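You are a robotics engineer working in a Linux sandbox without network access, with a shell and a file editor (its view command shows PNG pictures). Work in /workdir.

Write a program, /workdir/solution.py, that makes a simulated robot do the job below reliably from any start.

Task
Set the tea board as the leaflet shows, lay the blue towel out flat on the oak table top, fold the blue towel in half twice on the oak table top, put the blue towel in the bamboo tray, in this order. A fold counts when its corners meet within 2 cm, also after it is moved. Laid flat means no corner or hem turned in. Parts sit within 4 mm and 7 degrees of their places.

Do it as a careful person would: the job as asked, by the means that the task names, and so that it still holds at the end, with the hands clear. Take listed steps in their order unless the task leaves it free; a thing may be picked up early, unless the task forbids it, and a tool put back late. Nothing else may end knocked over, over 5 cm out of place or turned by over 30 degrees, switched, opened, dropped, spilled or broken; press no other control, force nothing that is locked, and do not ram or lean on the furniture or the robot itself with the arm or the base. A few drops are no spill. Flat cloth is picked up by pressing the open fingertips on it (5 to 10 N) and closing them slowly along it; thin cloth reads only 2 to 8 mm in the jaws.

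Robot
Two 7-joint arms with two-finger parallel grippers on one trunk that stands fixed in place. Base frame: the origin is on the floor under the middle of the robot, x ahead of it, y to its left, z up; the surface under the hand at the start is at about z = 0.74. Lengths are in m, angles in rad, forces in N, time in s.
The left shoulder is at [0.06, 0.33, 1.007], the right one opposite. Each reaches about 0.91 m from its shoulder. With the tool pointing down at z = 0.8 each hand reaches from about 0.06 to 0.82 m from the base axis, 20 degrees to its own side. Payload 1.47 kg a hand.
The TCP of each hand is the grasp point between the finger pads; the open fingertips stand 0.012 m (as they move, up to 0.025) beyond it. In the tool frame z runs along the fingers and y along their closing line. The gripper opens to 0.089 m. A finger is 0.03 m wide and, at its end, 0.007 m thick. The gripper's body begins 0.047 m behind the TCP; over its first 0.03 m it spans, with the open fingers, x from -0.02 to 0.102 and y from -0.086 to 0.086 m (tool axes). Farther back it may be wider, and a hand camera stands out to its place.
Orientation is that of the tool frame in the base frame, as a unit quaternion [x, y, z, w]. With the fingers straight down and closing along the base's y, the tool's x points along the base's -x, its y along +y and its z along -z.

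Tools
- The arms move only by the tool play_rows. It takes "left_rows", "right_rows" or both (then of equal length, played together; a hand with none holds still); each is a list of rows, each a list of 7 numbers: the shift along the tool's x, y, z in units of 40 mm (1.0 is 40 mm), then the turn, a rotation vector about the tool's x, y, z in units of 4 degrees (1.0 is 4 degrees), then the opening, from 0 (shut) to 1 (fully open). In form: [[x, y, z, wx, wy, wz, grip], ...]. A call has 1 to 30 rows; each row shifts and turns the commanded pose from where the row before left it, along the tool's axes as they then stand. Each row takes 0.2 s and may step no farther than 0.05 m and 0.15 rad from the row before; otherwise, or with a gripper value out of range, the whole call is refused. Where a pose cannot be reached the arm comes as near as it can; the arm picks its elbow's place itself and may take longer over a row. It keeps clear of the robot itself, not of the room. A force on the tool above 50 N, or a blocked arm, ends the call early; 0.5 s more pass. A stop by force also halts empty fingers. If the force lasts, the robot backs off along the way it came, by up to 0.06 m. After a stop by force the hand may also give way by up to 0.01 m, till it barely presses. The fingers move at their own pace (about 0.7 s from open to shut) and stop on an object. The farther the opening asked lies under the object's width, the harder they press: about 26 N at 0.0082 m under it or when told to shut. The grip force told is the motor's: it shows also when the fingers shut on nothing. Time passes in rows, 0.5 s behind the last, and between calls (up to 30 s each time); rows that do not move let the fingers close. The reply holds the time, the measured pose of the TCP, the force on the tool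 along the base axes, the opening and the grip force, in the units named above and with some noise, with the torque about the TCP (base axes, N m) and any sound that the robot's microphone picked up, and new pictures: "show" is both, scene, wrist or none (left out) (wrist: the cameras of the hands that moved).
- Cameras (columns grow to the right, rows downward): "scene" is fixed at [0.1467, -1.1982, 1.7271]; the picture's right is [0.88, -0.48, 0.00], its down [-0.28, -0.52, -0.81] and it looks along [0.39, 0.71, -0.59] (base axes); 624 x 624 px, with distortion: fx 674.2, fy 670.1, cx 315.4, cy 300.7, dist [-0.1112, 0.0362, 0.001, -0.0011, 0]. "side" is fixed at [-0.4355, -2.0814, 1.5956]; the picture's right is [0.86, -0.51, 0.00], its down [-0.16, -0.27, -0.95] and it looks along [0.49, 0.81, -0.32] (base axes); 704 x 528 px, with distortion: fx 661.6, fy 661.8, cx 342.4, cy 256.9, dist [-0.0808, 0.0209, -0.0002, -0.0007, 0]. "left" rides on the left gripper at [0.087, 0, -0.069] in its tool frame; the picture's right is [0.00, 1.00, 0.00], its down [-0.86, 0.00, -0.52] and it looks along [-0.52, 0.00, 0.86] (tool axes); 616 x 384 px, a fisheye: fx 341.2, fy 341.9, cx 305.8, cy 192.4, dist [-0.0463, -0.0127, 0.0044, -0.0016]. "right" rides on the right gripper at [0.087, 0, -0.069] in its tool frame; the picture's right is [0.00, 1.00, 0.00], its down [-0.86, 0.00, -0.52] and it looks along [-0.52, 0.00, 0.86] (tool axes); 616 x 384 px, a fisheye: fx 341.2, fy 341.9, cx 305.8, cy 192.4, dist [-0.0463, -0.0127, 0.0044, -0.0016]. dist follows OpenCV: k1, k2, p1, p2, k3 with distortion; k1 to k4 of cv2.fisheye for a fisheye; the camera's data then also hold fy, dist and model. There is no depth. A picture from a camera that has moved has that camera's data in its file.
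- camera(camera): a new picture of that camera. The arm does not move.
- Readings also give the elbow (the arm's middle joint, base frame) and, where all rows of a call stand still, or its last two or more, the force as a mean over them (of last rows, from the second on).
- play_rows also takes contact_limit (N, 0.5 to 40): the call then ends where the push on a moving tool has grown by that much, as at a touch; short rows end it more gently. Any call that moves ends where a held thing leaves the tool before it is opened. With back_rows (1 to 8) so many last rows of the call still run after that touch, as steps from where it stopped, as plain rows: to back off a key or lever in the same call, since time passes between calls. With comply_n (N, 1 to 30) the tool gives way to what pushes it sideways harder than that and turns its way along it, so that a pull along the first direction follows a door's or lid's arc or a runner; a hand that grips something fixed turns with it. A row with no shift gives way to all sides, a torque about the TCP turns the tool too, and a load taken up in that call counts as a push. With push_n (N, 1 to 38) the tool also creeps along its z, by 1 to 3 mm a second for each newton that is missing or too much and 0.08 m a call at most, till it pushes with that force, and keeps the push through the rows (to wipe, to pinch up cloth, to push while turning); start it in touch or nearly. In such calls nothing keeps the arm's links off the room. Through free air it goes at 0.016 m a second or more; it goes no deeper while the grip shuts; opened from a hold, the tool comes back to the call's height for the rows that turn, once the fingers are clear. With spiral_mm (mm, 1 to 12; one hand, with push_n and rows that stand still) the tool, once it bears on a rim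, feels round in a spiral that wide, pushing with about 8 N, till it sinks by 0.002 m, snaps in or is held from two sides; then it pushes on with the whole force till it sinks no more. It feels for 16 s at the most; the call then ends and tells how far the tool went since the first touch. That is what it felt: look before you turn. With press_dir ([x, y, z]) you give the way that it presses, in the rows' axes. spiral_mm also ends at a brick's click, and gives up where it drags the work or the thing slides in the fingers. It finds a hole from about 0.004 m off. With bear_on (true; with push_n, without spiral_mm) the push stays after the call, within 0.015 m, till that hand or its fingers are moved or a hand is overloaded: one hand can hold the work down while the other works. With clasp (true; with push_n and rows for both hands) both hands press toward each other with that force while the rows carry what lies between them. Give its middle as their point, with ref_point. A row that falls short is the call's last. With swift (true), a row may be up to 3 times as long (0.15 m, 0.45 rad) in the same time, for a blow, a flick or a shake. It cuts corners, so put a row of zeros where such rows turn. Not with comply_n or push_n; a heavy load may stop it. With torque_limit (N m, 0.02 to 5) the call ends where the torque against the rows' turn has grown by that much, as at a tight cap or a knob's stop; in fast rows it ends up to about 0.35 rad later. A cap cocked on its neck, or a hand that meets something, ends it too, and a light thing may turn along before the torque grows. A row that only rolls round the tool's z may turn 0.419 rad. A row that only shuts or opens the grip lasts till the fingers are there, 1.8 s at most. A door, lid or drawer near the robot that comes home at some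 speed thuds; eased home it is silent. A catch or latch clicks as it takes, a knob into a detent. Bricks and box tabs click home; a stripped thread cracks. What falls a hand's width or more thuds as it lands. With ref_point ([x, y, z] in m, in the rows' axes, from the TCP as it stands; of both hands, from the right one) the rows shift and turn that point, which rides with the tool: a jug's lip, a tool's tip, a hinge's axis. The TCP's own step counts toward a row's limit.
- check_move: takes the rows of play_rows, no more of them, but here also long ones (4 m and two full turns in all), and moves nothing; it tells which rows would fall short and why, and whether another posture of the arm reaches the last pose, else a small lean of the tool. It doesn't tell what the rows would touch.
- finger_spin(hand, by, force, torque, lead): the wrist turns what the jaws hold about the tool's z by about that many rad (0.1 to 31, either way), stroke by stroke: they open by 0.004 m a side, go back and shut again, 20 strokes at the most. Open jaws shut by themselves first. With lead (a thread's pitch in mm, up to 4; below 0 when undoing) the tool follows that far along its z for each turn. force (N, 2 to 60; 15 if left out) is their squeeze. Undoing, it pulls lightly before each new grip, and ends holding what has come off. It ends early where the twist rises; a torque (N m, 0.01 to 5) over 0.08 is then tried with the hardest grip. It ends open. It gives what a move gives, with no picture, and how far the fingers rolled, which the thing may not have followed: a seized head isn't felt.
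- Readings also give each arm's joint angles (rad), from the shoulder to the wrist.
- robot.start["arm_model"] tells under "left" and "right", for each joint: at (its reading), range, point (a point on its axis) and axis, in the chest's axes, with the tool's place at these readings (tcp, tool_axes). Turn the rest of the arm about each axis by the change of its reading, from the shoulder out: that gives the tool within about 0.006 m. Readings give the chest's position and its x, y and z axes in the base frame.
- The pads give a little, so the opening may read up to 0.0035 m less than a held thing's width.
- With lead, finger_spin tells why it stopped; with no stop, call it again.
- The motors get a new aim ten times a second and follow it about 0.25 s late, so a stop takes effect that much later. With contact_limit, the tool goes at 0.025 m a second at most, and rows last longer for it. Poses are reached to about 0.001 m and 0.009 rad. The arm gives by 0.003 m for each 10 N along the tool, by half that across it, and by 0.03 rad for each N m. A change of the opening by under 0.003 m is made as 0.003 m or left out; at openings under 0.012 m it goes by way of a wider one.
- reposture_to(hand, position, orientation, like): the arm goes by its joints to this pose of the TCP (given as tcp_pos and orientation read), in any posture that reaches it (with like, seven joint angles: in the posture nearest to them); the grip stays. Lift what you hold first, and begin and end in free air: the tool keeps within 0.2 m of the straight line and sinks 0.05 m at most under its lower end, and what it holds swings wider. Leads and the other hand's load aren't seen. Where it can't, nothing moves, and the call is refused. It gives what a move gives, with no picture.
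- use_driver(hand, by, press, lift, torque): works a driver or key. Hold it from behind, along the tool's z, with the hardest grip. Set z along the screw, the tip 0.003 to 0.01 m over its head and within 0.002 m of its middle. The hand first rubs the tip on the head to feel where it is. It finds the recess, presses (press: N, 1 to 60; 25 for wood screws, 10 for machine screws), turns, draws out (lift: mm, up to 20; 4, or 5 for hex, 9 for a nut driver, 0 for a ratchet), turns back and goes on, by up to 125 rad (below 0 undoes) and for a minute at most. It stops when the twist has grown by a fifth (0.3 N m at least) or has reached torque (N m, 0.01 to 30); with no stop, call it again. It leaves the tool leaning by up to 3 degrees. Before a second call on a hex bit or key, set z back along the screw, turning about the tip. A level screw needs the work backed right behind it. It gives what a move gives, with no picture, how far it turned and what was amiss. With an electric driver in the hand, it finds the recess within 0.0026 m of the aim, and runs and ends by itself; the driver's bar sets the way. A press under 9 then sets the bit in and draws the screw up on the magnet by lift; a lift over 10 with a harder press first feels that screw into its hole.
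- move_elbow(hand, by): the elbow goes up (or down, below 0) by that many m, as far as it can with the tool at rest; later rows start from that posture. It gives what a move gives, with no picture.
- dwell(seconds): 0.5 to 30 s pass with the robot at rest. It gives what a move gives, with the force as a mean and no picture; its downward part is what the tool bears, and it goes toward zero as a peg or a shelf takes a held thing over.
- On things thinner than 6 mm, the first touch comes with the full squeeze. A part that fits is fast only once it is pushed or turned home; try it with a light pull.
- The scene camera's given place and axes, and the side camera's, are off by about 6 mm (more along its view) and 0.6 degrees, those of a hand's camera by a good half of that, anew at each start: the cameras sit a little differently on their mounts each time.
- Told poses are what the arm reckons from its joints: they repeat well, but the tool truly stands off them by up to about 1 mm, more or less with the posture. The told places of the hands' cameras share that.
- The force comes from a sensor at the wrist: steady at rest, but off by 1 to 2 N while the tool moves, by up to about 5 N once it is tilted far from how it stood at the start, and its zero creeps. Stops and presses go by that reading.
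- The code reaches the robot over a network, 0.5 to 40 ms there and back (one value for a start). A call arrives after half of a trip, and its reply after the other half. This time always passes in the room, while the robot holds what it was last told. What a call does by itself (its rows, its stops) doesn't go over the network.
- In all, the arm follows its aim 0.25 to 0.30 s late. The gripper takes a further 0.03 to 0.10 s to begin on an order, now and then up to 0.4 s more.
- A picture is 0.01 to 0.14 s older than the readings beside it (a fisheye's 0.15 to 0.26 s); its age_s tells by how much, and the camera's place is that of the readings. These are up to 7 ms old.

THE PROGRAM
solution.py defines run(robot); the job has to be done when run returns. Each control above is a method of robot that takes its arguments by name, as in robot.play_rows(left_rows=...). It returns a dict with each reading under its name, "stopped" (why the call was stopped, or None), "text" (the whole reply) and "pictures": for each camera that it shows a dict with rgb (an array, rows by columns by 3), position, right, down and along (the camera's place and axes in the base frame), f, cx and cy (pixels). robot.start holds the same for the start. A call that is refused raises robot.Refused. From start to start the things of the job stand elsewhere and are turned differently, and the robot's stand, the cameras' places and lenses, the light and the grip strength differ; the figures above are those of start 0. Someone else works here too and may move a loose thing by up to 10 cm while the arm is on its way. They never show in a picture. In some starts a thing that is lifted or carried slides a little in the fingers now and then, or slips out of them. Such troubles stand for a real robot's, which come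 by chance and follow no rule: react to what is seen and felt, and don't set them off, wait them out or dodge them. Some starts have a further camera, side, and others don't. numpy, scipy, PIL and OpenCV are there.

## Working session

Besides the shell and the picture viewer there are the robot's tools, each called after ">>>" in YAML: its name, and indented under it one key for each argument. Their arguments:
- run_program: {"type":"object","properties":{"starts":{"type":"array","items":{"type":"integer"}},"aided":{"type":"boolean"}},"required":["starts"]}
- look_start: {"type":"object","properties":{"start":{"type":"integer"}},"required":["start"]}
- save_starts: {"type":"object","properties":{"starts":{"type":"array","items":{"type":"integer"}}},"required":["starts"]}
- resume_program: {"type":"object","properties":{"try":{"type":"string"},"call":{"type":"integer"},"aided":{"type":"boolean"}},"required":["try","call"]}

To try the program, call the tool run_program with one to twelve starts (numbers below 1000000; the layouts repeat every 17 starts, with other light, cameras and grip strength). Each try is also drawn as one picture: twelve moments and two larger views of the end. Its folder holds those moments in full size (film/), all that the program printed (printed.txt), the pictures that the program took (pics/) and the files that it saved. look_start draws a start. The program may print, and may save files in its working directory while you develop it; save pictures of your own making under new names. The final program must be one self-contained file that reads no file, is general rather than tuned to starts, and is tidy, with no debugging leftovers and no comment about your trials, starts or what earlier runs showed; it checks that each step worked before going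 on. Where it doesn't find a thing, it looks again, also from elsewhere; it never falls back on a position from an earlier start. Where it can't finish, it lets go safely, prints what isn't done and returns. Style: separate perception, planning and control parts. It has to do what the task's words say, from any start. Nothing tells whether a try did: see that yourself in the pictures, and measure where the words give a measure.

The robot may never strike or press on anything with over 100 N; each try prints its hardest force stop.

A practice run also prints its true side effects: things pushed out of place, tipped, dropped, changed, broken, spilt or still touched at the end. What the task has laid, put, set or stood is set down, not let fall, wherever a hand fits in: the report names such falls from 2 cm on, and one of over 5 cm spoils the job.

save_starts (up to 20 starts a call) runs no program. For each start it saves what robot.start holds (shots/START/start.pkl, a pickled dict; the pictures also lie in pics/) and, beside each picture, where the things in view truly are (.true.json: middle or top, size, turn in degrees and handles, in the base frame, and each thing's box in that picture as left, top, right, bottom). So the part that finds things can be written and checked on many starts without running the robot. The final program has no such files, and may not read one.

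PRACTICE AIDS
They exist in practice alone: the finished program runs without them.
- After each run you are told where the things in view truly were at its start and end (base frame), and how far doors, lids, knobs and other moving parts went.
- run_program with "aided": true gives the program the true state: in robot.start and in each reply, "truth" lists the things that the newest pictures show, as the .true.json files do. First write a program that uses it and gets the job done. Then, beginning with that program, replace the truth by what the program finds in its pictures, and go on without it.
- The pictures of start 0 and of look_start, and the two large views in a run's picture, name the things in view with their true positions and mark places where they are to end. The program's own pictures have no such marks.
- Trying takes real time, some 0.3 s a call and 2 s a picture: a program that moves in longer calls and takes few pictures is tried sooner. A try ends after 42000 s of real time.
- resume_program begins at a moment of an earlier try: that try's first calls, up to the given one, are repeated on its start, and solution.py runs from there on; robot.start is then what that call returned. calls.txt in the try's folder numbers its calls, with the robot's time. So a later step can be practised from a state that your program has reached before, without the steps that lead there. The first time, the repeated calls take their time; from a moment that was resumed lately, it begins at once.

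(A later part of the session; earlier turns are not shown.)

```bash
cd /workdir; sed -n 1,330p parts/44_cloth_plan.py
```

```text
# ---------------------------------------------------------------- planning: handling the towel

TIP = finger_reach(0.0)
NEAREST = 0.22              # that a hand on the table should come to its shoulder


@dataclass
class Hold:
    """Where the open fingertips land: to either side of a point, along a way. With a tilt the
    hand leans, so that the finger behind bears too when it lands beside the cloth.
    thickest is the most that the jaws read when they have what is meant."""
    point: np.ndarray
    way: float
    opening: float
    tilt: float = 0.0
    thickest: float = MAX_OPENING

    def pose(self, yaw, z):
        pose = Pose(at(self.point, z), yaw, self.tilt * heading(self.way))
        return pose.shifted(-finger_reach(self.opening) * pose.axes[:, 2])


def edge_hold(point, inward, depth):
    """One finger lands on the table beside the outline, the other at some depth within it."""
    return Hold(point + (depth - 0.012) / 2 * heading(inward), inward, depth + 0.012, 0.03)


@dataclass
class Lay:
    """A place for cloth of some length, and the way along which the hands drag it there."""
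    length: float
    middle: np.ndarray = field(default_factory=lambda: np.zeros(2))
    way: float = 0.0
    merit: float = 0.0

    HELD = 0.028            # of the length, in and beyond the jaws
    SLIDE = 0.075           # how far the lower hem is dragged
    ONWARD = 0.024          # how far the hands go on along the table afterward
    DESCENT = ((0.0, 0.028), (0.028, 0.0), (0.078, -0.012), (0.133, -0.032))    # way made, and the lower hem's height

    def track(self):
        """The way of the fingertips, or of the point between them, with heights over the table.
        It sinks slowly while the lower hem touches down, so that this trails and isn't tucked under."""
        free, last = self.length - self.HELD, self.length / 2 - self.HELD
        stops = [(last - free - self.SLIDE + made, free + height) for made, height in self.DESCENT]
        return np.array([at(self.middle + ahead * heading(self.way), height)
                         for ahead, height in stops + [(last - 0.024, 0.05), (last, 0.014)]])

    def leans(self):
        return [np.zeros(2)] * len(self.track())

    def lowest(self, hand):
        """How high over the table a hand's fingertips have to stay."""
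        return 0.0

    def across(self):
        """From the right hand to the left one."""
        side = left_of(heading(self.way))
        return side if side[1] > 0 else -side

    def ends(self, hand, hands, z):
        """Where one of the hands has its fingertips at first, and at the very last."""
        aside = self.across() * math.copysign(SIDE / 2 - 0.03, SHOULDER[hand][1]) * (len(hands) == 2)
        places = self.track()[[0, -1]]
        return at(places[:, :2] + [aside, aside + self.ONWARD * heading(self.way)], z + places[:, 2].clip(self.lowest(hand)))


@dataclass
class Grasp:
    """Holds for one hand or both, the yaws to take them at, and how far the hands turn afterward."""
    holds: dict
    yaws: dict
    turn: float
    merit: float


class Surroundings:
    """The bare table that the towel may lie on, the things that the hands must keep clear of,
    and the places that a hand has failed to get to."""

    def __init__(self, table, board, tray, clutter, z, barred):
        self.z, self.barred, self.tray = z, barred, tray
        rim, outs = tray.rim(41)
        self.clutter = np.vstack([clutter] + [at(rim + side * 0.003 * outs, z + TRAY_RIM) for side in (-1, 1)])
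        self.inland = table.inland()
        on_board = np.all(abs(turned(MAP_GRID - board.middle[:2], -board.yaw)) < BOARD_SIZE / 2, -1)
        free = table.surface() & (self.inland > 0.005) & ~on_board & (tray.beyond(MAP_GRID) > 0.003)
        self.room = (ndimage.distance_transform_edt(free) - ndimage.distance_transform_edt(~free) - 0.5) * MAP_STEP

    def room_at(self, points):
        """How far points are from anything but bare table."""
        return self.room[map_cells(points)]

    def inland_at(self, points):
        return self.inland[map_cells(points)]

    def is_barred(self, hand, hold):
        """Whether the hand has failed to get there, or might pinch the tray's wall through the cloth."""
        swept = hold.point + np.linspace(-0.5, 0.5, 9)[:, None] * hold.opening * heading(hold.way)
        swept = swept[:, None] + np.linspace(-0.015, 0.015, 5)[:, None] * left_of(heading(hold.way))
        return (abs(self.tray.beyond(swept)).min() < 0.006
                or any(hand == other and norm(hold.point - place) < 0.02 for other, place in self.barred))


def tips_pose(place, yaw, lean):
    """The pose with the shut fingertips at a place."""
    pose = Pose(place, yaw, np.asarray(lean))
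    return pose.shifted(-TIP * pose.axes[:, 2])


def lower_finger_at(place, yaw, way, lean, opening):
    """The pose of a hand that leans back against a way, with its lower fingertip's inner edge at a place."""
    pose = Pose(place, yaw, -lean * heading(way))
    across = at(-heading(way) * math.cos(lean), math.sin(lean))
    return pose.shifted(opening / 2 * across - finger_reach(opening) * pose.axes[:, 2])


def fingertips_at(hand, place, yaw, lean=(0.0, 0.0)):
    """The same, leaning outward if the arm needs that."""
    outward = unit(place[:2] - SHOULDER[hand][:2])
    for angle in np.arange(0.0, 1.2, 0.05):
        pose = tips_pose(place, yaw, lean + outward * angle)
        if arm_stretch(hand, pose) < EASY_STRETCH + 0.03 * (place[2] < 0.8):
            break
    return pose


def closing_line(pose, way):
    """The level line that a hand's fingers close along, in the sense nearer to a way."""
    line = unit(at(pose.axes[:, 1], 0.0))
    return line * np.sign(line[:2] @ heading(way))


def hand_points(pose, opening):
    """Points all over a hand, as clutter for the other one."""
    shares = np.array(list(itertools.product((0, 0.5, 1), (0, 1), (0, 0.5, 1))))
    local = np.vstack([low + shares * (high - low) for low, high in hand_boxes(opening)])
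    return pose.p + np.vstack([local, local * [1, -1, 1]]) @ pose.axes.T


def arms_apart(places):
    """How far the right arm stays to the right of the left hand, and the left arm to the left of the right one."""
    gaps = []
    for hand, side in (("right", 1), ("left", -1)):
        arm, other = places[hand] - SHOULDER[hand][:2], places[OTHER[hand]] - SHOULDER[hand][:2]
        beyond = other @ unit(arm) > norm(arm)
        gaps.append(norm(other - arm) if beyond else side * other @ left_of(unit(arm)))
    return min(gaps)


def plan_lay(around, hands, lay, width, ways):
    """The lay at its best place and along the best of the ways; or None. With no width, the cloth
    hangs from a tip. It stays over the table all the while, in case it slips."""
    half, along = lay.length / 2, np.linspace(0, 1, 7)[:, None]
    edge = np.array([[half, 0], [half, width / 2], [-half, width / 2], [-half, 0]] if width else
                    [[half, 0], [half, 0.03], [-0.3 * half, 0.11], [-half, 0.02]])
    shape = np.vstack([a + along * (b - a) for a, b in zip(edge, edge[1:])])
    shape = np.vstack([shape, shape * [1, -1], shape * [1, 0]])
    slid = shape[shape[:, 0] < -0.9 * half] - [lay.SLIDE, 0.0]
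    middles = MAP_GRID[::2][around.room[::2] > 0.07]

    def merits(way):
        hung = middles[:, None] + turned(slid, way)
        room = np.hstack([around.room_at(middles[:, None] + turned(shape, way)), around.room_at(hung) + 0.03])
        merit = (-10 * np.mean(np.maximum(0.05 - room, 0) ** 2, 1) / 0.05 - 4 * np.maximum(0.008 - room.min(1), 0)
                 - np.maximum(0.05 - around.inland_at(hung).min(1), 0) - 0.02 * abs(math.sin(way)) * (len(hands) == 2))
        for hand in SHOULDER:
            merit -= 0.5 * (np.linalg.norm(middles - SHOULDER[hand][:2], axis=1) - 0.62).clip(0)
        for hand in hands:
            ends = replace(lay, way=way).ends(hand, hands, 0.0)
            for place, limit in zip(ends, (0.66 - 0.5 * (lay.length - SIDE), 0.67)):
                reach = np.linalg.norm(middles + place[:2] - SHOULDER[hand][:2], axis=1)
                merit -= np.maximum(reach - limit, NEAREST - reach).clip(0) + 0.02 * reach / len(hands)
        return merit

    def hands_fit(placed):
        return all(max(hand_room(fingertips_at(hand, placed.ends(hand, hands, around.z)[1], placed.way + side),
                                 0.04, around.clutter) for side in (-math.pi / 2, math.pi / 2)) > 0.009 for hand in hands)

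    table = np.array([merits(way) for way in ways])
    ranked = zip(*np.unravel_index(np.argsort(-table, axis=None)[:3000:6], table.shape))
    return next(filter(hands_fit, (replace(lay, middle=middles[j], way=ways[i], merit=table[i, j]) for i, j in ranked)), None)


def plan_grasp(holds, around, yaws_now, turn=0.0, lay=None):
    """The best yaws for holds, such that the hands still fit when they have turned by turn and
    stand at the end of the lay. The merit is the least room; None if there is none."""
    def options(hand):
        hold, found = holds[hand], []
        for yaw in wrap(hold.way + math.pi / 2, math.pi) + math.pi * np.arange(-3, 4):
            first = last = hold.pose(yaw, around.z)
            if lay:
                last = fingertips_at(hand, lay.ends(hand, holds, around.z)[1], yaw + turn, lay.leans()[-1])
            if wrist_allows(hand, first) and wrist_allows(hand, last) and not around.is_barred(hand, hold):
                room = min(3 * hand_room(first, hold.opening, around.clutter) - 0.009,
                           3 * hand_room(last, 0.03, around.clutter) - 0.009,
                           FULL_STRETCH - arm_stretch(hand, first), norm(hold.point - SHOULDER[hand][:2]) - NEAREST + 0.02)
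                found.append((first, last, room))
        return found

    best = None
    for choice in itertools.product(*map(options, holds)):
        room = min(0.03, *(room for _, _, room in choice))
        if len(choice) == 2:
            opening = max(hold.opening for hold in holds.values())
            room = min(room, *(hand_room(choice[0][k], opening, hand_points(choice[1][k], opening)) - 0.012 for k in (0, 1)))
        yaws = {hand: first.yaw for hand, (first, _, _) in zip(holds, choice)}
        merit = room - 0.0005 * sum(abs(yaws[hand] - yaws_now[hand]) for hand in holds)
        if room > 0 and (best is None or merit > best.merit):
            best = Grasp(holds, yaws, turn, merit)
    return best


# ---------------------------------------------------------------- planning: spreading the towel

def hold_at(cloth, index, depth):
    return edge_hold(cloth.outline[index], angle_of(cloth.inward[index]), depth)


def corner_holds(cloth, corner, side, depth):
    """Holds on one side of a corner (0 is the counterclockwise one), each with its worth."""
    inward = angle_of(corner.sides[side]) + (math.pi / 2, -math.pi / 2)[side]
    for inset, worth in ((0.022, 1.0), (0.036, 0.7), (0.052, 0.4)):
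        distances = np.linalg.norm(cloth.outline - corner.point - (inset + 0.4 * corner.missing) * corner.sides[side], axis=1)
        index = np.argmin(distances)
        if inset < 0.03 or (distances[index] < 0.005 and cloth.inward[index] @ heading(inward) > 0.92):
            yield edge_hold(cloth.outline[index], inward, depth), worth


def hold_pairs(cloth, depth):
    """Pairs of holds as (worth, hold, hold, whether both are at corners). Hung from the two ends
    of a hem the towel comes flat; from a corner and another place it shows that corner's neighbour."""
    def is_direct(first, last):
        way = cloth.stretch(first, last)
        return len(way) * cloth.PACE < 1.15 * norm(cloth.outline[way[0]] - cloth.outline[way[-1]]) + 0.02

    def fullness(apart):
        """A side that is shorter than the others has a hem turned in across it."""
        nearly_open = cloth.frame and cloth.area > 0.7 * SIDE ** 2
        return 0.4 if nearly_open and apart < min(cloth.frame.sides.max(), SIDE) - 0.02 else 1.0

    straight = np.exp(-(ndimage.maximum_filter1d(abs(cloth.bends(7)), 11, mode="wrap") / 0.7) ** 2)
    for a, b in itertools.permutations(cloth.corners, 2):
        apart, direct = norm(a.point - b.point), is_direct(a.index, b.index)
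        if 0.14 < apart < SIDE + 0.02:
            worth = a.chance * b.chance * (1.0 if direct else 0.55) * min(1.0, 0.2 + 3 * apart) * fullness(apart)
            for (first, x), (second, y) in itertools.product(corner_holds(cloth, a, 0, depth), corner_holds(cloth, b, 1, depth)):
                yield worth * x * y, first, second, direct and apart > SIDE - 0.04
    for corner, side in itertools.product(cloth.corners, (0, 1)):
        for index in range(0, len(cloth.outline), 6):
            ends = (corner.index, index) if side == 0 else (index, corner.index)
            way, apart = cloth.stretch(*ends), norm(cloth.outline[index] - corner.point)
            if 0.14 < apart < SIDE and len(way) < 0.55 * len(cloth.outline):
                on_hem = cloth.hem[way].mean() * cloth.hem[index] * is_direct(*ends)
                worth = (corner.chance * straight[index] * (0.08 + 0.14 * cloth.level[index] + 1.5 * apart * on_hem)
                         * min(1.0, 0.3 / (len(way) * cloth.PACE)) * fullness(apart))
                for first, x in corner_holds(cloth, corner, side, depth):
                    yield worth * x, first, hold_at(cloth, index, depth), False


def peel_pairs(cloth, open_side):
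    """Pairs of small pinches on the upper half of a doubled towel, near the long edge that faces open_side."""
    frame = cloth.frame
    edge = max(np.argsort(frame.sides)[2:], key=lambda edge: np.subtract(*frame.between(edge, 0.5)) @ heading(open_side))

    def hold(share):
        near, far = frame.between(edge, share)
        return Hold(near + 0.034 * unit(far - near), angle_of(far - near), 0.034, thickest=0.0035)

    for first, last in itertools.product((0.085, 0.17, 0.255), repeat=2):
        yield 1 - 1.5 * (first + last), hold(first), hold(1 - last), True


def plan_two_hand_spread(cloth, around, yaws_now, depth, turn_over=False):
    """A grasp and a lay that drags the cloth after the hands, with the same face up unless it is to turn over; or None."""
    return plan_pair(hold_pairs(cloth, depth), cloth, around, yaws_now, turn_over)


def plan_peel(open_side, cloth, around, yaws_now, _):
    """The same for a towel that lies doubled, where a hold at an edge would take both halves."""
    return plan_pair(peel_pairs(cloth, open_side), cloth, around, yaws_now) if cloth.is_doubled() else None


def plan_pair(pairs, cloth, around, yaws_now, turn_over=False):
    lays, best, best_worth = {}, None, 0.01
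    for worth, a, b, whole_hem in sorted(pairs, key=lambda pair: -pair[0])[:150]:
        for right, left in ((a, b), (b, a)):
            across = left.point - right.point
            if worth <= best_worth or unit(across)[1] < -0.35 or arms_apart({"left": left.point, "right": right.point}) < 0.115:
                continue
            way = 0.0 if ((cloth.middle - right.point) @ left_of(across) > 0) != turn_over else math.pi
            if (way, whole_hem) not in lays:
                lays[way, whole_hem] = plan_lay(around, list(SHOULDER), Lay(SIDE if whole_hem else SIDE + 0.04), SIDE,
                                                way + np.radians(np.arange(-20, 21, 5)))
            lay = lays[way, whole_hem]
            if lay is None:
                continue
            turn = wrap(angle_of(lay.across()) - angle_of(across))
            grasp = plan_grasp({"right": right, "left": left}, around, yaws_now, turn, lay)
            merit = grasp and worth * (0.85 + 5 * grasp.merit) * (1 - 0.1 * abs(turn)) * math.exp(2 * lay.merit)
            if grasp and merit > best_worth:
                best, best_worth = (grasp, lay), merit
    return best


def plan_turn(hand, hold, facing, lay, around, yaws_now):
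    """A grasp for one hand, which then turns what faces one way into the way of the lay; or None."""
    turn = wrap(lay.way - facing)
    grasps = [plan_grasp({hand: hold}, around, yaws_now, choice, lay) for choice in (turn, turn - math.copysign(2 * math.pi, turn))]
    return max(filter(None, grasps), key=lambda grasp: grasp.merit - 0.003 * abs(grasp.turn), default=None)


def best_plan(plans):
    return max((plan for plan in plans if plan[0]), default=None,
               key=lambda plan: plan[0].merit + plan[1].merit - 0.004 * abs(plan[0].turn))


def plan_tip_lay(around, hand):
    return plan_lay(around, [hand], Lay(1.3 * SIDE), 0.0, np.radians(np.arange(0, 360, 15)))


def plan_hanging(holds, around, yaws_now, middle):
    """A grasp for one hand at the worthiest hold that it can take, and a lay; or None."""
    lays = {hand: plan_tip_lay(around, hand) for hand in SHOULDER}
    for _, hold in sorted(holds, key=lambda entry: -entry[0]):
        plan = best_plan((plan_turn(hand, hold, angle_of(hold.point - middle), lay, around, yaws_now), lay)
                         for hand, lay in lays.items() if lay)
        if plan:
            return plan
```

```bash
cd /workdir; sed -n 330,570p parts/44_cloth_plan.py; cat parts/26_cloth_sight.py
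```

```text
            return plan
    return None


def plan_one_hand_spread(cloth, around, yaws_now, depth):
    """Like plan_two_hand_spread, for one hand: hung from one tip, all of the cloth comes loose."""
    holds = [(worth * (0.2 + corner.chance + max(0.0, corner.sides[0] @ corner.sides[1])), hold)
             for corner in cloth.corners for side in (0, 1) for hold, worth in corner_holds(cloth, corner, side, depth)]
    holds += [(0.1 * cloth.level[index], hold_at(cloth, index, depth)) for index in range(0, len(cloth.outline), 12)]
    return plan_hanging(holds, around, yaws_now, cloth.middle)


def plan_unfold(open_side, cloth, around, yaws_now, opening):
    """The same for a towel that lies in layers, which are thought to be loose toward open_side.
    A small pinch on top of them takes only the uppermost."""
    holds = [(unit(corner.point - cloth.middle) @ heading(open_side),
              Hold(corner.point + 0.042 * unit(corner.sides.sum(0)), angle_of(side), opening))
             for corner in cloth.corners for side in corner.sides]
    holds += [(-1.0, Hold(cloth.middle + 0.01 * way, angle_of(way), opening)) for way in spokes(6)]
    return plan_hanging(holds, around, yaws_now, cloth.middle)


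def corner_strokes(frame, leeway):
    """Strokes out along the diagonal at the corners that look short."""
    inwards = [unit(frame.corners.mean(0) - corner) for corner in frame.corners]
    return [Hold(corner + max(0.048, 2 * gap + 0.004) * inward, angle_of(inward), 0.08)
            for corner, inward, gap in zip(frame.corners, inwards, frame.gaps) if gap > leeway]


def hem_strokes(cloth, way, leeway):
    """Strokes across the hem that faces a way, where that looks short; the shortest place first."""
    found = []
    for share in np.linspace(0.15, 0.85, 8):
        near, far = cloth.frame.between(cloth.frame.facing(way), share)
        line = near + np.linspace(-0.015, 0.03, 46)[:, None] * unit(far - near)
        point = line[np.argmax(cloth.at(cloth.mask * 1.0, line) > 0.5)]
        found.append((SIDE - norm(far - point) - 0.004 * abs(share - 0.5), Hold(point, angle_of(far - near), 0.05)))
    return [stroke for short, stroke in sorted(found, key=lambda entry: -entry[0]) if short > leeway]


def plan_stroke(stroke, around, yaws_now):
    grasps = [plan_grasp({hand: stroke}, around, yaws_now) for hand in SHOULDER]
    return max(filter(None, grasps), default=None,
               key=lambda grasp: grasp.merit - 0.05 * norm(stroke.point - SHOULDER[next(iter(grasp.holds))][:2]))


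# ---------------------------------------------------------------- planning: folding and stowing
# For the first fold the towel's middle line is pinched up, so that the halves hang side by side. They are
# laid down with one end on the tray's rim, where a finger gets under both layers to turn that end over.

@dataclass
class Wall:
    """A place on a side of the tray: its outer foot, and a way from there into the tray."""
    foot: np.ndarray
    way: float

    def places(self, *stops):
        """Places by how far they are past the wall and over the table."""
        return np.array([at(self.foot + past * heading(self.way), height) for past, height in stops])


def tray_walls(tray):
    return [Wall(tray.middle - (TRAY_HALF + 0.0025) * heading(way), way) for way in tray.yaw + np.arange(4) * math.pi / 2]


def wall_toward(tray, place):
    return max(tray_walls(tray), key=lambda wall: heading(wall.way) @ (tray.middle - place))


@dataclass
class FoldLay(Lay):
    """The lay of the first fold, along a wall. The fingers point back along the cloth at its end,
    and all the way if the arms would be cramped otherwise."""
    wall: Wall = None
    first_lean: float = 0.0

    OVER = 0.027            # how far the towel's end lies past the wall
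    ONWARD = 0.0
    DESCENT = ((0.0, 0.045), (0.02, 0.022), (0.055, 0.009), (0.085, 0.0), (0.12, -0.013), (0.147, -0.034))
    LEANS = (0.0, 0.0, 0.0, 0.0, 0.0, 0.12, 0.42, 0.6)

    def leans(self):
        return [-max(lean, self.first_lean) * heading(self.way) for lean in self.LEANS]

    def rim_hand(self):
        return "left" if self.across() @ heading(self.wall.way) > 0 else "right"

    def lowest(self, hand):
        return (TRAY_RIM + 0.017) * (hand == self.rim_hand())


@dataclass
class Flip(Wall):
    """The second fold. The once folded towel lies along the way, from far before the wall to over past it."""
    far: float
    over: float
    yaw: float = 0.0
    last_lean: float = 0.7

    LEAN, OPENING = 0.95, 0.06          # of the hand as it scoops
    OVERSHOOT = 0.002                   # the upper half slides back a little when it is moved
    ARC = ((0.234, 0.065), (0.197, 0.1), (0.145, 0.115), (0.088, 0.105), (0.036, 0.07), (0.007, 0.037), (0.0, 0.019))
    LEANS = (-0.7, -0.6, -0.45, -0.2, 0.15, 0.5, 0.7)

    def finger_at(self, past, height, opening, z):
        return lower_finger_at(self.places((past, z + height))[0], self.yaw, self.way, self.LEAN, opening)

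    def scoop_poses(self, z):
        """The hand's way down into the tray and under the towel's end."""
        stops = (self.over + 0.045, 0.07), (self.over + 0.03, 0.026), (self.over + 0.028, 0.0145), (0.01, 0.0145)
        return [self.finger_at(past, height, self.OPENING, z) for past, height in stops]

    def bite(self, opening, z):
        """The hand as it shuts. The lower finger waits for the upper one, or the end would slide off it."""
        return self.finger_at(0.0095, np.interp(opening, (0.0, 0.024), (0.0245, 0.0145)), max(opening, 0.003), z)

    def arc(self, z):
        """The hand's way over to the far end. It turns late: the cloth, bent round the
        fingertips, is stiffer, and its corners do not droop."""
        end = self.over - 0.009 - self.far - self.OVERSHOOT
        places = self.places(*[(end + short, z + height) for short, height in self.ARC])
        return [tips_pose(place, self.yaw, min(lean, self.last_lean) * heading(self.way)) for place, lean in zip(places, self.LEANS)]

    def fitted(self, hand, around):
        """With the yaw and the greatest last lean that leave the hand room and the arm reach; and the least of those."""
        def room(flip):
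            poses = flip.scoop_poses(around.z) + flip.arc(around.z)
            away = poses[-1].shifted(at(-0.03 * heading(self.way), 0.018))
            if not all(wrist_allows(hand, pose) for pose in poses):
                return -1.0
            return min(hand_room(away, 0.03, around.clutter), *(FULL_STRETCH - arm_stretch(hand, pose) for pose in poses))

        flips = [replace(self, yaw=yaw, last_lean=lean) for lean in (0.7, 0.6, 0.5, 0.4, 0.25)
                 for yaw in wrap(self.way + math.pi / 2, math.pi) + math.pi * np.arange(-2, 3)]
        best = max(flips, key=lambda flip: min(room(flip), 0.008) + 0.002 * flip.last_lean)
        return best, room(best)


def plan_fold_lay(around):
    """The best lay for the first fold that leads away from the robot."""
    def rated(wall, way, shift):
        foot = wall.foot + shift * heading(way)
        lay = FoldLay(SIDE / 2, foot + (FoldLay.OVER - SIDE / 2) * heading(wall.way), way, wall=wall)
        lying = foot + turned(plane_grid((FoldLay.OVER - SIDE, -SIDE / 4), (-0.03, SIDE / 4 + 0.001), SIDE / 12), wall.way)
        first, last = np.transpose([[norm((end - SHOULDER[hand])[:2]) for end in lay.ends(hand, SHOULDER, 0.0)] for hand in SHOULDER])
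        flip, room = Flip(foot, wall.way, SIDE - FoldLay.OVER, FoldLay.OVER).fitted(lay.rim_hand(), around)
        lacks = (around.room_at(lying).min() - 0.012, around.room_at(lying - lay.SLIDE * heading(way)).min() + 0.01,
                 room - 0.008, 0.7 - last.max(), 0.2 * (first.min() - 0.18))
        return replace(lay, merit=4 * np.minimum(lacks, 0).sum() + 0.04 * flip.last_lean - 0.2 * abs(shift - 0.025),
                       first_lean=float(np.clip((NEAREST + 0.02 - first.min()) / 0.25, 0.0, 0.4)))

    return max((rated(wall, wall.way + side, shift) for wall in tray_walls(around.tray) for side in (-math.pi / 2, math.pi / 2)
                for shift in np.arange(-0.005, 0.046, 0.01) if math.cos(wall.way + side) > 0.6), key=lambda lay: lay.merit)


def plan_first_fold(cloth, around, yaws_now):
    """A grasp on both ends of a middle line of the flat towel, and a lay; or None."""
    lay, plans = plan_fold_lay(around), []
    for edge in (0, 1):
        lines = [cloth.frame.between(edge, share) for share in (0.085, 0.915)]
        right, left = sorted((Hold(cloth.halfway(a, b), angle_of(b - a), 0.044, thickest=0.004)
                              for a, b in lines), key=lambda hold: hold.point[1])
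        if arms_apart({"left": left.point, "right": right.point}) > 0.13:
            turn = wrap(angle_of(lay.across()) - angle_of(left.point - right.point))
            plans.append((plan_grasp({"right": right, "left": left}, around, yaws_now, turn, lay), lay))
    return best_plan(plans)


def plan_second_fold(cloth, hand, around):
    """The flip for a once folded towel; None unless one end of it lies a little way past a wall."""
    wall = wall_toward(around.tray, cloth.middle)
    near, far = cloth.frame.between(cloth.frame.facing(wall.way), 0.5)
    near = cloth.view.slide_to(at(near, around.z + 0.004), around.z + TRAY_RIM + 0.005)[:2]
    way = angle_of(near - far)
    over = (near - wall.foot) @ heading(wall.way) / max(math.cos(way - wall.way), 0.1)
    foot = near - over * heading(way)
    if not (0.011 < over < 0.055 and norm(foot - wall.foot) < 0.07 and abs(wrap(way - wall.way)) < 0.3):
        return None
    flip, room = Flip(foot, way, norm(foot - far), over).fitted(hand, around)
    return flip if room > 0 else None


@dataclass
class Stowing:
    """The folded towel's way into the tray. A leaning hand takes it by its nose, the second fold,
    which stands a little off the table, and draws it over a wall."""
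    nose: np.ndarray
    way: float              # that the nose faces
    wall: Wall
    yaw: float

    LEAN, OPENING = 0.55, 0.04

    def pose(self, opening, z):
        """The hand as it shuts: its lower finger slides along the table and under the nose."""
        before = np.interp(opening, (0.008, self.OPENING), (-0.014, 0.012))
        tip = at(self.nose + before * heading(self.way), z + 0.007 * math.sin(self.LEAN))
        return lower_finger_at(tip, self.yaw, self.way, self.LEAN, max(opening, 0.005))

    def turn(self):
        return wrap(self.wall.way - self.way)

    def poses(self, z):
        """The hand's way with the towel."""
        end = TRAY_HALF + SIDE / 4 - 0.012
        places = self.wall.places((-0.04, 0.04), (0.02, 0.046), (end - 0.025, 0.044), (end, TRAY_FLOOR + 0.014))
        return [tips_pose(at(self.nose - 0.002 * heading(self.way), z + 0.018), self.yaw, -self.LEAN * heading(self.way))] + [
            tips_pose(place + z * UP, self.yaw + self.turn(), -lean * heading(self.wall.way))
            for place, lean in zip(places, (0.7, 0.7, 0.6, 0.45))]


def plan_stowing(cloth, hand, fold, around):
    """The stowing of a towel whose second fold faces about that way; None if the hand cannot do it."""
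    def room(stowing):
        first = stowing.pose(stowing.OPENING, around.z)
        poses = [first] + stowing.poses(around.z)
        if not all(wrist_allows(hand, pose) for pose in poses):
            return -1.0
        return min(hand_room(first, stowing.OPENING, around.clutter), *(FULL_STRETCH - arm_stretch(hand, pose) for pose in poses))

    nose, tail = cloth.frame.between(cloth.frame.facing(fold), 0.5)
    way, wall = angle_of(nose - tail), wall_toward(around.tray, cloth.middle)
    best = max((Stowing(nose, way, wall, yaw) for yaw in wrap(way + math.pi / 2, math.pi) + math.pi * np.arange(-2, 3)), key=room)
    return best if room(best) > 0 else None


def plan_pats(cloth, open_side, hand, around, yaw_now, depths):
    """Poses of the shut fingertips on the plane of the folded towel, at depths within the corner
    that faces open_side; None if the hand cannot get there."""
    corner = max(cloth.frame.corners, key=lambda corner: corner @ heading(open_side))
    inward = unit(cloth.frame.corners.mean(0) - corner)
    for yaw in sorted(wrap(angle_of(inward) + math.pi / 2, math.pi) + math.pi * np.arange(-2, 3), key=lambda yaw: abs(yaw - yaw_now)):
        poses = [tips_pose(at(corner + depth * inward, cloth.z), yaw, (0.0, 0.0)) for depth in depths]
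        if all(wrist_allows(hand, pose) and arm_stretch(hand, pose) < FULL_STRETCH and hand_room(pose, 0.0, around.clutter) > 0.002
               for pose in poses):
            return poses
    return None


# ---------------------------------------------------------------- perception: the towel

SIDE = 0.295
CHECK = SIDE / 6            # from one stripe to the next


@dataclass
class Corner:
    """Where two straight stretches of the outline meet; sides are their ways from there."""
    index: int
    point: np.ndarray
    sides: np.ndarray
    missing: float          # how far the cloth stays short of the point
    chance: float           # that it is one of the towel's own four


@dataclass
class Frame:
    """The four straight edges of a spread or folded towel. Corners go counterclockwise; gaps tell
    how far the cloth stays short of each, and ragged how far the outline strays from the edges."""
    corners: np.ndarray
    gaps: np.ndarray
    ragged: float

    @property
    def sides(self):
        return np.linalg.norm(np.roll(self.corners, -1, 0) - self.corners, axis=1)

    def facing(self, way):
        """The edge that faces a way best; an edge has the number of its first corner."""
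        edges = np.roll(self.corners, -1, 0) - self.corners
        return int(np.argmax(edges @ left_of(heading(way)) / self.sides))

    def between(self, edge, share):
        """The ends of a line from an edge to the opposite one, at a share of that edge's length."""
        a, b, c, d = np.roll(self.corners, -edge, 0)
        return a + share * (b - a), d + share * (c - d)


class Cloth:
    """The towel as one picture shows it, mapped onto the plane of the table."""

    STEP = 0.0015
    PACE = 0.002            # between the points of the outline

    def __init__(self, view, z, near):
        self.view, self.z, self.low = view, z, np.asarray(near[:2]) - 0.36
        self.grid = plane_grid(self.low, self.low + 0.72, self.STEP)
        self.tones, self.seen = view.sample(at(self.grid, z + 0.002))
        blue = ndimage.binary_opening(self.seen & (self.tones[..., 2] < -0.6), np.ones((2, 2)))
        pale = self.seen & (self.tones[..., 2] < -0.25) & (ndimage.distance_transform_edt(~blue) * self.STEP < 0.012)
        self.mask = ndimage.binary_fill_holes(biggest_patch(ndimage.binary_opening(pale, np.ones((3, 3)))))
        self.area = self.mask.sum() * self.STEP ** 2
        self.found = self.area > 0.003
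        self.whole = self.found and bool(self.seen[ndimage.binary_dilation(self.mask, np.ones((5, 5)))].all())
        self.middle = self.grid[self.mask].mean(0) if self.found else np.asarray(near[:2])
        if self.found:
            self.red = self.tones[..., 0] + self.tones[..., 1]
            inside = ndimage.distance_transform_edt(self.mask) * self.STEP > 0.0095
            self.slopes = [ndimage.gaussian_filter(self.red, 1.0, order=order) * inside for order in ((1, 0), (0, 1))]
            self.outline = self._outline()
            self.along = self._chords(-7, 7)
            self.inward = turned(self.along, math.pi / 2)
            self.hem, self.level = self._look_inward()
            self.corners = self._corners()
            self.frame = self._frame()

    def at(self, image, points):
        cells = (np.asarray(points) - self.low) / self.STEP
        return ndimage.map_coordinates(image, np.moveaxis(cells, -1, 0), order=1, mode="nearest")

    def stretch(self, first, last):
        """The indices of the outline from first to last, counterclockwise."""
        return np.arange(first, first + (last - first) % len(self.outline) + 1) % len(self.outline)

    def bends(self, reach):
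        """How far the outline turns to the left at each point, judged over reach points to either side."""
        before, after = self._chords(-reach, 0), self._chords(0, reach)
        return wrap(np.arctan2(after[:, 1], after[:, 0]) - np.arctan2(before[:, 1], before[:, 0]))

    def _chords(self, first, last):
        chords = np.roll(self.outline, -last, 0) - np.roll(self.outline, -first, 0)
        return chords / np.maximum(np.linalg.norm(chords, axis=1, keepdims=True), 1e-9)

    def _outline(self):
        """Evenly spaced points round the cloth, counterclockwise."""
        line = max(cv2.findContours(self.mask.astype(np.uint8), cv2.RETR_EXTERNAL, cv2.CHAIN_APPROX_NONE)[0], key=len)
        line = ndimage.gaussian_filter1d(self.low + line[:, 0, ::-1] * self.STEP, 1.0, axis=0, mode="wrap")
        line = np.vstack([line, line[:1]])
        run = np.append(0, np.cumsum(np.linalg.norm(np.diff(line, axis=0), axis=1)))
        marks = np.arange(0, run[-1], self.PACE)
        return np.stack([np.interp(marks, run, line[:, k]) for k in (0, 1)], -1)

    def _look_inward(self):
        """How much each point of the outline looks like a hem, and how level the cloth lies there.

        The stripes meet a hem squarely and keep a check's width from it; at a fold they don't.
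        Level cloth is of a deeper blue than sloping cloth.
        """
        points = self.outline[:, None] + np.linspace(0.011, 0.034, 9)[:, None] * self.inward[:, None]
        across = sum(self.at(slope, points) * self.inward[:, k:k + 1] for k, slope in enumerate(self.slopes))
        crossings = ndimage.uniform_filter1d((across ** 2).mean(1), 21, mode="wrap")
        depth = ndimage.minimum_filter(ndimage.uniform_filter(self.tones[..., 1] + self.tones[..., 2], 3), 5)
        deepest = np.percentile(depth[self.mask], 10)
        level = np.clip(1 - (self.at(depth, points) - deepest) / 0.35, 0, 1).mean(1)
        return 1 / (1 + (crossings / 0.002) ** 2), ndimage.uniform_filter1d(level, 15, mode="wrap")

    def _corners(self):
        bends, count, corners = self.bends(16), len(self.outline), []
        for i in np.flatnonzero((bends == ndimage.maximum_filter1d(bends, 25, mode="wrap")) & (bends > 0.95)):
            arms = [self.outline[(i + sign * np.arange(6, 23)) % count] for sign in (1, -1)]
            sides = np.array([unit(arm[-5:].mean(0) - arm[:5].mean(0)) for arm in arms])
            angle = math.atan2(sides[1] @ left_of(sides[0]), sides[0] @ sides[1])
            if 0.4 < angle < 2.2:
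                first, second = arms[0].mean(0), arms[1].mean(0)
                point = first + sides[0] * np.linalg.solve(sides.T, second - first)[0]
                missing = np.linalg.norm(self.outline - point, axis=1).min()
                corners.append(Corner(int(i), point, sides, missing, self._chance(point, sides, angle, missing)))
        return corners

    def _chance(self, point, sides, angle, missing):
        """The towel's own corners are square and sharp, stick far out, and are plain blue up to
        the first stripe."""
        patch = point + plane_grid((0, 0), (0.057, 0.057), 0.002) @ sides
        red = self.at(self.red, patch)
        stripe = max(line[21:28].max() - line[6:17].max() for line in (red[:, 5:17].mean(1), red[5:17].mean(0)))
        pattern = np.hypot(*(self.at(slope, patch[5:16, 5:16]) for slope in self.slopes)).mean()
        out = norm(point - self.middle) / np.linalg.norm(self.outline - self.middle, axis=1).max()
        odds = (2.3 * stripe - 1.3 * math.log(pattern + 0.005) - 190 * missing - 2.1 * abs(angle - math.pi / 2)
                + 3.9 * out - 6.8)
        return 1 / (1 + math.exp(-odds))

    def _frame(self):
        """None, unless the cloth is roughly a rectangle."""
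        box = cv2.boxPoints(cv2.minAreaRect((self.outline * 1000).astype(np.float32))).astype(float) / 1000
        box = box if (box[2] - box[1]) @ left_of(box[1] - box[0]) > 0 else box[::-1]
        if self.area < 0.8 * norm(box[1] - box[0]) * norm(box[2] - box[1]):
            return None
        normals, offsets = [], []
        for a, b in zip(box, np.roll(box, -1, 0)):
            inward = left_of(unit(b - a))
            on_edge = (abs((self.outline - (a + b) / 2) @ unit(b - a)) < 0.38 * norm(b - a)) & (self.inward @ inward > 0.6)
            if on_edge.sum() < 10:
                return None
            line = cv2.fitLine(self.outline[on_edge].astype(np.float32), cv2.DIST_L1, 0, 1e-4, 1e-3).ravel().astype(float)
            normals.append(left_of(line[:2]) * np.sign(left_of(line[:2]) @ inward))
            offsets.append(normals[-1] @ line[2:])
        corners = np.array([np.linalg.solve([normals[i - 1], normals[i]], [offsets[i - 1], offsets[i]]) for i in range(4)])
        gaps = np.linalg.norm(self.outline[:, None] - corners, axis=-1).min(0)
        return Frame(corners, gaps, float(abs((self.outline @ np.transpose(normals) - offsets).min(1)).max()))

    def halfway(self, first, last):
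        """The middle of the cloth itself between points on opposite hems. It lies at the edge
        of the middle stripe, on the side of the hem that has a stripe of its own."""
        way, middle = unit(last - first), (first + last) / 2
        band = np.linspace(-0.018, 0.018, 19)[:, None] * left_of(way)
        shifts = np.arange(-0.02, 0.0201, 0.0005)
        teeth = shifts[:, None] + CHECK * np.arange(-1, 2)
        stripes = np.median(self.at(self.red, middle + teeth[..., None, None] * way + band), -1).sum(1)
        stripe = shifts[np.argmax(ndimage.gaussian_filter1d(stripes, 5.0, mode="nearest"))]
        blueness = self.tones[..., 0] - self.tones[..., 2]
        rim = np.arange(0.0, 0.0101, 0.001)[:, None, None] * way
        pale = [np.median(self.at(blueness, end + inward * rim + band), -1).max() for end, inward in ((first, 1), (last, -1))]
        return middle + (stripe + 0.003 * np.sign(pale[1] - pale[0])) * way

    def is_open(self, ragged=0.017):
        """Whether it lies in one layer, but for creases and curled corners."""
        return bool(self.whole and self.frame and self.area > 0.925 * SIDE ** 2 and self.frame.sides.min() > SIDE - 0.026
                    and self.frame.ragged < ragged)

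    def is_flat(self, leeway=0.0075):
        return (self.is_open() and self.area > 0.97 * SIDE ** 2 and self.frame.sides.min() > SIDE - 1.5 * leeway
                and max(self.frame.ragged, self.frame.gaps.max()) < leeway)

    def is_doubled(self):
        """Whether it lies about as if folded once."""
        sides = np.sort(self.frame.sides) if self.frame else np.zeros(4)
        return sides[2:].mean() > 0.26 and 0.11 < sides[:2].mean() < 0.18 and 0.38 < self.area / SIDE ** 2 < 0.6

    def misfit(self, length, width):
        """How far it is from a rectangle of that size. A layer that is out of line adds to the size."""
        if not (self.whole and self.frame):
            return math.inf
        sides = self.frame.sides
        return max(self.frame.ragged / 2, min(abs(sides - np.roll([length, width] * 2, shift)).max() for shift in (0, 1)))

    def moved(self, view, place, radius, z):
        """How far the outline round a place lies from where a closer view shows it."""
        near = np.linalg.norm(self.outline - place, axis=1) < radius
        offsets = np.arange(-0.02, 0.0201, 0.001)
        tones, seen = view.sample(at(self.outline[near, None] + offsets[:, None] * self.inward[near, None], z + 0.002))
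        wrong = np.sum(((tones[..., 2] < -0.25) != (offsets > 0)) & seen, 1)[seen.mean(1) > 0.7] * 0.001
        return float(np.percentile(wrong, 65)) if len(wrong) else 0.0
```

```bash
cd /workdir; cat dev/wrap.py; cat dev/seq.py; ls runs | grep ^047
```

```text
import os, time, json, pickle, glob as _glob, traceback, builtins
T0 = time.time()
START = int(os.getcwd().split('start')[-1].split('_')[0]) if 'start' in os.getcwd() else -1
np.set_printoptions(suppress=True, precision=4, linewidth=200)
def print(*a):
    with open('log.txt', 'a') as f: builtins.print(*a, file=f)
class Spy:
    def __init__(s, robot):
        s.r = robot; s.start = robot.start; s.Refused = robot.Refused; s.n = 0; s.last = robot.start; s.truth = robot.start.get('truth'); s.station = None; s.cloth = False
    def __getattr__(s, name):
        def call(**kw):
            s.n += 1
            try: r = getattr(s.r, name)(**kw)
            except s.Refused as e:
                print('REFUSED', s.n, name, e); raise
            if r.get('truth'): s.truth = r['truth']
            who = [f.name for f in traceback.extract_stack()[:-1] if f.name not in ('call', 'play', 'move', 'go', '<module>', 'run', '<listcomp>')][-3:]
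            if name == 'camera' and kw['camera'] in ('scene', 'side'):
                pass
            elif name == 'camera':
                f = sorted(_glob.glob('pics/*.png'))[-1]
                h = kw['camera']
                json.dump({'opening': s.last.get(h + '_opening'), 'tcp': s.last.get(h + '_tcp_pos'), 'quat': s.last.get(h + '_orientation'), 'truth': r.get('truth'), 'who': who, 'call': s.n,
                           'mount': list(s.station.mounts[h]) if s.station and h in s.station.mounts else None, 'z': s.station.z if s.station else 0.74}, open(f[:-4] + '.meta', 'w'))
                with open('trace.txt', 'a') as o: o.write('%d camera %s %s\n' % (s.n, f, '/'.join(who)))
            elif 'time' in r:
                s.last = r
                line = '%d t=%.1f real=%.0f %s %s' % (s.n, r['time'], time.time() - T0, '/'.join(who), (r['stopped'] or '')[:110])
                for h in ('left', 'right'):
                    if h + '_rows' in kw or kw.get('hand') == h:
                        line += ' | %s %s F%s op%.4f M%s ff%.0f q %s' % (h[0], r[h + '_tcp_pos'], r[h + '_force'], r[h + '_opening'], r[h + '_moment'], r[h + '_finger_force'], ' '.join('%.1f' % q for q in r[h + '_joint angles']))
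                extra = [l for l in r['text'].split('\n') if not l.startswith(('left_', 'right_', 'chest', 'time', 'left joints', 'right joints', 'stopped'))]
                if extra and name != 'move_elbow': line += ' !! ' + ' '.join(extra)[:200]
                t = s.towel()
                if t and s.cloth: line += '\n        towel %s open %.2f top %.3f' % (t['own_corners'], t['lies_open'], t['top_z'])
                with open('trace.txt', 'a') as o: o.write(line + '\n')
            return r
        return call
    def towel(s):
        for t in s.truth or []:
            if 'towel' in t['name']: return t
def tea_errors(truth):
    get = lambda n: [t for t in truth if t['name'] == n]
    if not get('tea board'): return 'no board'
    b = get('tea board')[0]; B = Board(at(b['centre'][:2], 0.74), math.radians(b['yaw'])); out = []
    for n in ('clay teapot', 'tea infuser', 'teapot lid'):
        for t in get(n): out.append('%s %.1f z%.3f t%s' % (n[-3:], 1000 * norm(np.array(t['centre'][:2]) - B.point(POT_SEAT)[:2]), t['foot_top_z'][0], t['tilt']) + (' yaw%d' % np.degrees(wrap(math.radians(t['yaw'] - b['yaw']))) if 'clay' in n else ''))
    for t in get('tea cup'): out.append('cup %.1f z%.3f t%s' % (1000 * min(norm(np.array(t['centre'][:2]) - B.point(s)[:2]) for s in CUP_SEATS), t['foot_top_z'][0], t['tilt']))
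    return ' | '.join(out)
def save_state(towel, spy):
    st, tea = towel.station, towel.tea
    os.makedirs('state', exist_ok=True)
    pickle.dump({'mounts': st.mounts, 'top': st.table.top, 'seen': st.table.seen, 'oak': st.table.oak, 'other': st.table.other, 'fold': towel.fold, 'open_side': towel.open_side, 'yaw': dict(st.arms.yaw), 'grip': dict(st.arms.grip), 'board': (tea.board.middle, tea.board.yaw),
                 'placed': [(t.kind.name, t.foot, t.spout) for t in tea.placed], 'tray': towel.tray and (towel.tray.middle, towel.tray.yaw), 'place': towel.place,
                 'last': {k: v for k, v in spy.last.items() if k not in ('pictures', 'truth')}}, open('state/%d.pkl' % spy.n, 'wb'))
def load_state(path, spy):
    d = pickle.load(open(path, 'rb')); spy.start = spy.last = {**d['last'], **{k: v for k, v in spy.start.items() if k != 'stopped'}}
    st = Station(spy); spy.station = st; tea = TeaSet(st)
    st.mounts = d['mounts']; st.table.top, st.table.seen = d['top'], d['seen']; st.arms.yaw, st.arms.grip = d['yaw'], d['grip']
    tea.board = Board(*d['board']); tea.placed = [Thing({k.name: k for k in (POT, INFUSER, LID, CUP)}[n], f, 1.0, s) for n, f, s in d['placed']]
    towel = Towel(st, tea); towel.tray = d['tray'] and Tray(*d['tray']); towel.place = d['place']
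    st.table.oak, st.table.other = d.get('oak', d['top'] * 1.0), d.get('other', (d['seen'] & ~d['top']) * 1.0); towel.fold = d.get('fold', 0.0); towel.open_side = d.get('open_side', 0.0)
    return st, tea, towel
def towel_text(spy):
    t = spy.towel()
    if not t: return 'no truth'
    C = np.array(t['own_corners']); d = lambda i, j: 1000 * norm(C[i] - C[j])
    return 'open %.2f top %.3f  d01 %.0f d12 %.0f d23 %.0f d30 %.0f d02 %.0f d13 %.0f %s' % (t['lies_open'], t['top_z'], d(0, 1), d(1, 2), d(2, 3), d(3, 0), d(0, 2), d(1, 3), C.round(3).tolist())
def snap(st, hand, tag):
    st.view(hand); print('   SNAP', tag, sorted(_glob.glob('pics/*.png'))[-1], st.arms.opening(hand), towel_text(st.robot))
def watch(towel, spy):
    look, take, H = towel.look, towel.take, towel.hands
    def looked(*a):
        look(*a); c = towel.cloth; save_state(towel, spy); F = c.frame
        print('LOOK call %d t %.0f real %.0f area %.2f whole %d open %d flat %d %s |' % (spy.n, spy.last['time'], time.time() - T0, c.area / SIDE ** 2, c.whole, c.is_open(), c.is_flat(),
              'sides %s gaps %s rag %.0f' % (np.round(F.sides * 1000).astype(int), np.round(F.gaps * 1000).astype(int), F.ragged * 1000) if F else ''), towel_text(spy))
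    def taken(grasp):
        text = {h: (k.point.round(3).tolist(), round(math.degrees(k.way)), round(float(grasp.yaws[h]), 2)) for h, k in grasp.holds.items()}
        ok = take(grasp)
        print('  TAKE', ok, 'turn %.2f merit %.3f' % (grasp.turn, grasp.merit), text)
        return ok
    def logged(obj, name, text):
        f = getattr(obj, name)
        def g(*a, **kw):
            r = f(*a, **kw); print('   ', name, r, text(*a)); return r
        setattr(obj, name, g)
    towel.look, towel.take = looked, taken
    ops = lambda *a: '%s call %d' % ({h: towel.arms.opening(h) for h in H.hands}, spy.n)
    logged(H, 'smooth', lambda g: '%s %s' % ({h: (k.point.round(3).tolist(), round(math.degrees(k.way))) for h, k in g.holds.items()}, towel_text(spy)))
    logged(H, 'hang', lambda lay, *a: 'lay %s way %d merit %.3f lean %.2f %s' % (lay.middle.round(3), math.degrees(lay.way), lay.merit, getattr(lay, 'first_lean', 0), towel_text(spy)))
    logged(H, 'lay_down', lambda *a: towel_text(spy))
    logged(H, 'draw', lambda *a: towel_text(spy))
    logged(H, 'smooth_hem', lambda g: '%s %s' % ({h: (k.point.round(3).tolist(), round(math.degrees(k.way))) for h, k in g.holds.items()}, towel_text(spy)))
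    for name in ('pinch', 'scoop', 'nip'): logged(H, name, ops)
    logged(towel, 'still_there', lambda *a: '')
    logged(towel, 'come_to_scoop', lambda h, f: str(f))
    logged(H, 'turn_over', lambda *a: towel_text(spy))
def worst(spy, pairs=False):
    t = spy.towel()
    if not t: return -1
    C = np.array(t['own_corners']); D = 1000 * np.linalg.norm(C[:, None] - C, axis=-1)
    return round(min(max(D[0, 1], D[2, 3]), max(D[1, 2], D[0, 3])) if pairs else D.max(), 1)
def close_up(towel, point, tag, distance=0.14, tilt=-0.35, out=None):
    """dev: the right (or left) camera looks at a point from the side that out names"""
    st = towel.station; best = None
    for hand in SHOULDER:
        for turn in (0, 0.4, -0.4, 0.8, -0.8):
            for k in (-1, 0, 1):
                yaw = wrap(out + math.pi + turn) + 2 * math.pi * k
                pose = looking_at(at(point, towel.z + 0.005), distance, yaw, tilt)
                if allowed_yaw(hand, pose.p, yaw) == yaw and 0.3 < arm_stretch(hand, pose) < 0.62 and hand_room(pose, MAX_OPENING, towel.around.clutter) > 0.008:
                    cost = abs(turn) + 0.3 * (hand == 'left') + 0.02 * abs(yaw - st.arms.pose(hand).yaw)
                    if best is None or cost < best[0]: best = (cost, hand, pose)
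    if best is None: return print('   no close-up', tag)
    _, hand, pose = best
    if best[0] > 0.25: print('   close-up compromise', tag, hand, round(best[0], 2))
    st.travel({hand: pose, OTHER[hand]: st.home(OTHER[hand], 0.22)}, {hand: MAX_OPENING}, rest=2, ceiling=0.15); snap(st, hand, tag)
"""per-start action sequences"""
import sys, glob, re
for run in sys.argv[1:]:
  for f in sorted(glob.glob(f'/workdir/runs/{run}_start*/log.txt')):
    out = []
    for l in open(f):
        if l.startswith('LAY'): out.append({'plan_one_hand_spread': '1', 'plan_two_hand_spread': '2', 'plan_peel': 'P', 'plan_unfold': 'U'}[l.split()[2]] + 'o' * ('OVER' in l))
        elif l.startswith('  TAKE False'): out[-1] += 'x'
        elif l.startswith('    hang False'): out[-1] += '!'
        elif l.startswith('    smooth_hem'): out.append('h')
        elif l.startswith('    smooth'): out.append('s')
        elif l.startswith('LOOK'):
            g = re.search(r'gaps \[(.*?)\]', l); a = float(re.search(r'area (\S+)', l).group(1))
            t = '%d' % (100 * a) + ('/%d' % max(map(int, g.group(1).split())) if g and a > .8 else '')
            if out: out[-1] += ':' + t
            else: out.append(t)
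        elif l.startswith(('SPREAD', 'FOLD', 'STOWED')): out.append('[' + (l.split()[0][0] + l.split()[0][-1] + ' ' + ' '.join(l.split()[1:3]) if l[1] != 'P' else 'FLAT') + ']')
        elif l.startswith('DONE'): out.append('<%d>\n     ' % float(l.split()[-1]))
    print(f[-12:-8], ' '.join(out))
047_start2256
047_start2274
047_start2292
047_start2310
047_start2328
047_start2346
047_start2364
047_start2382
047_start2400
047_start2419
047_start2438
047_start2457
```

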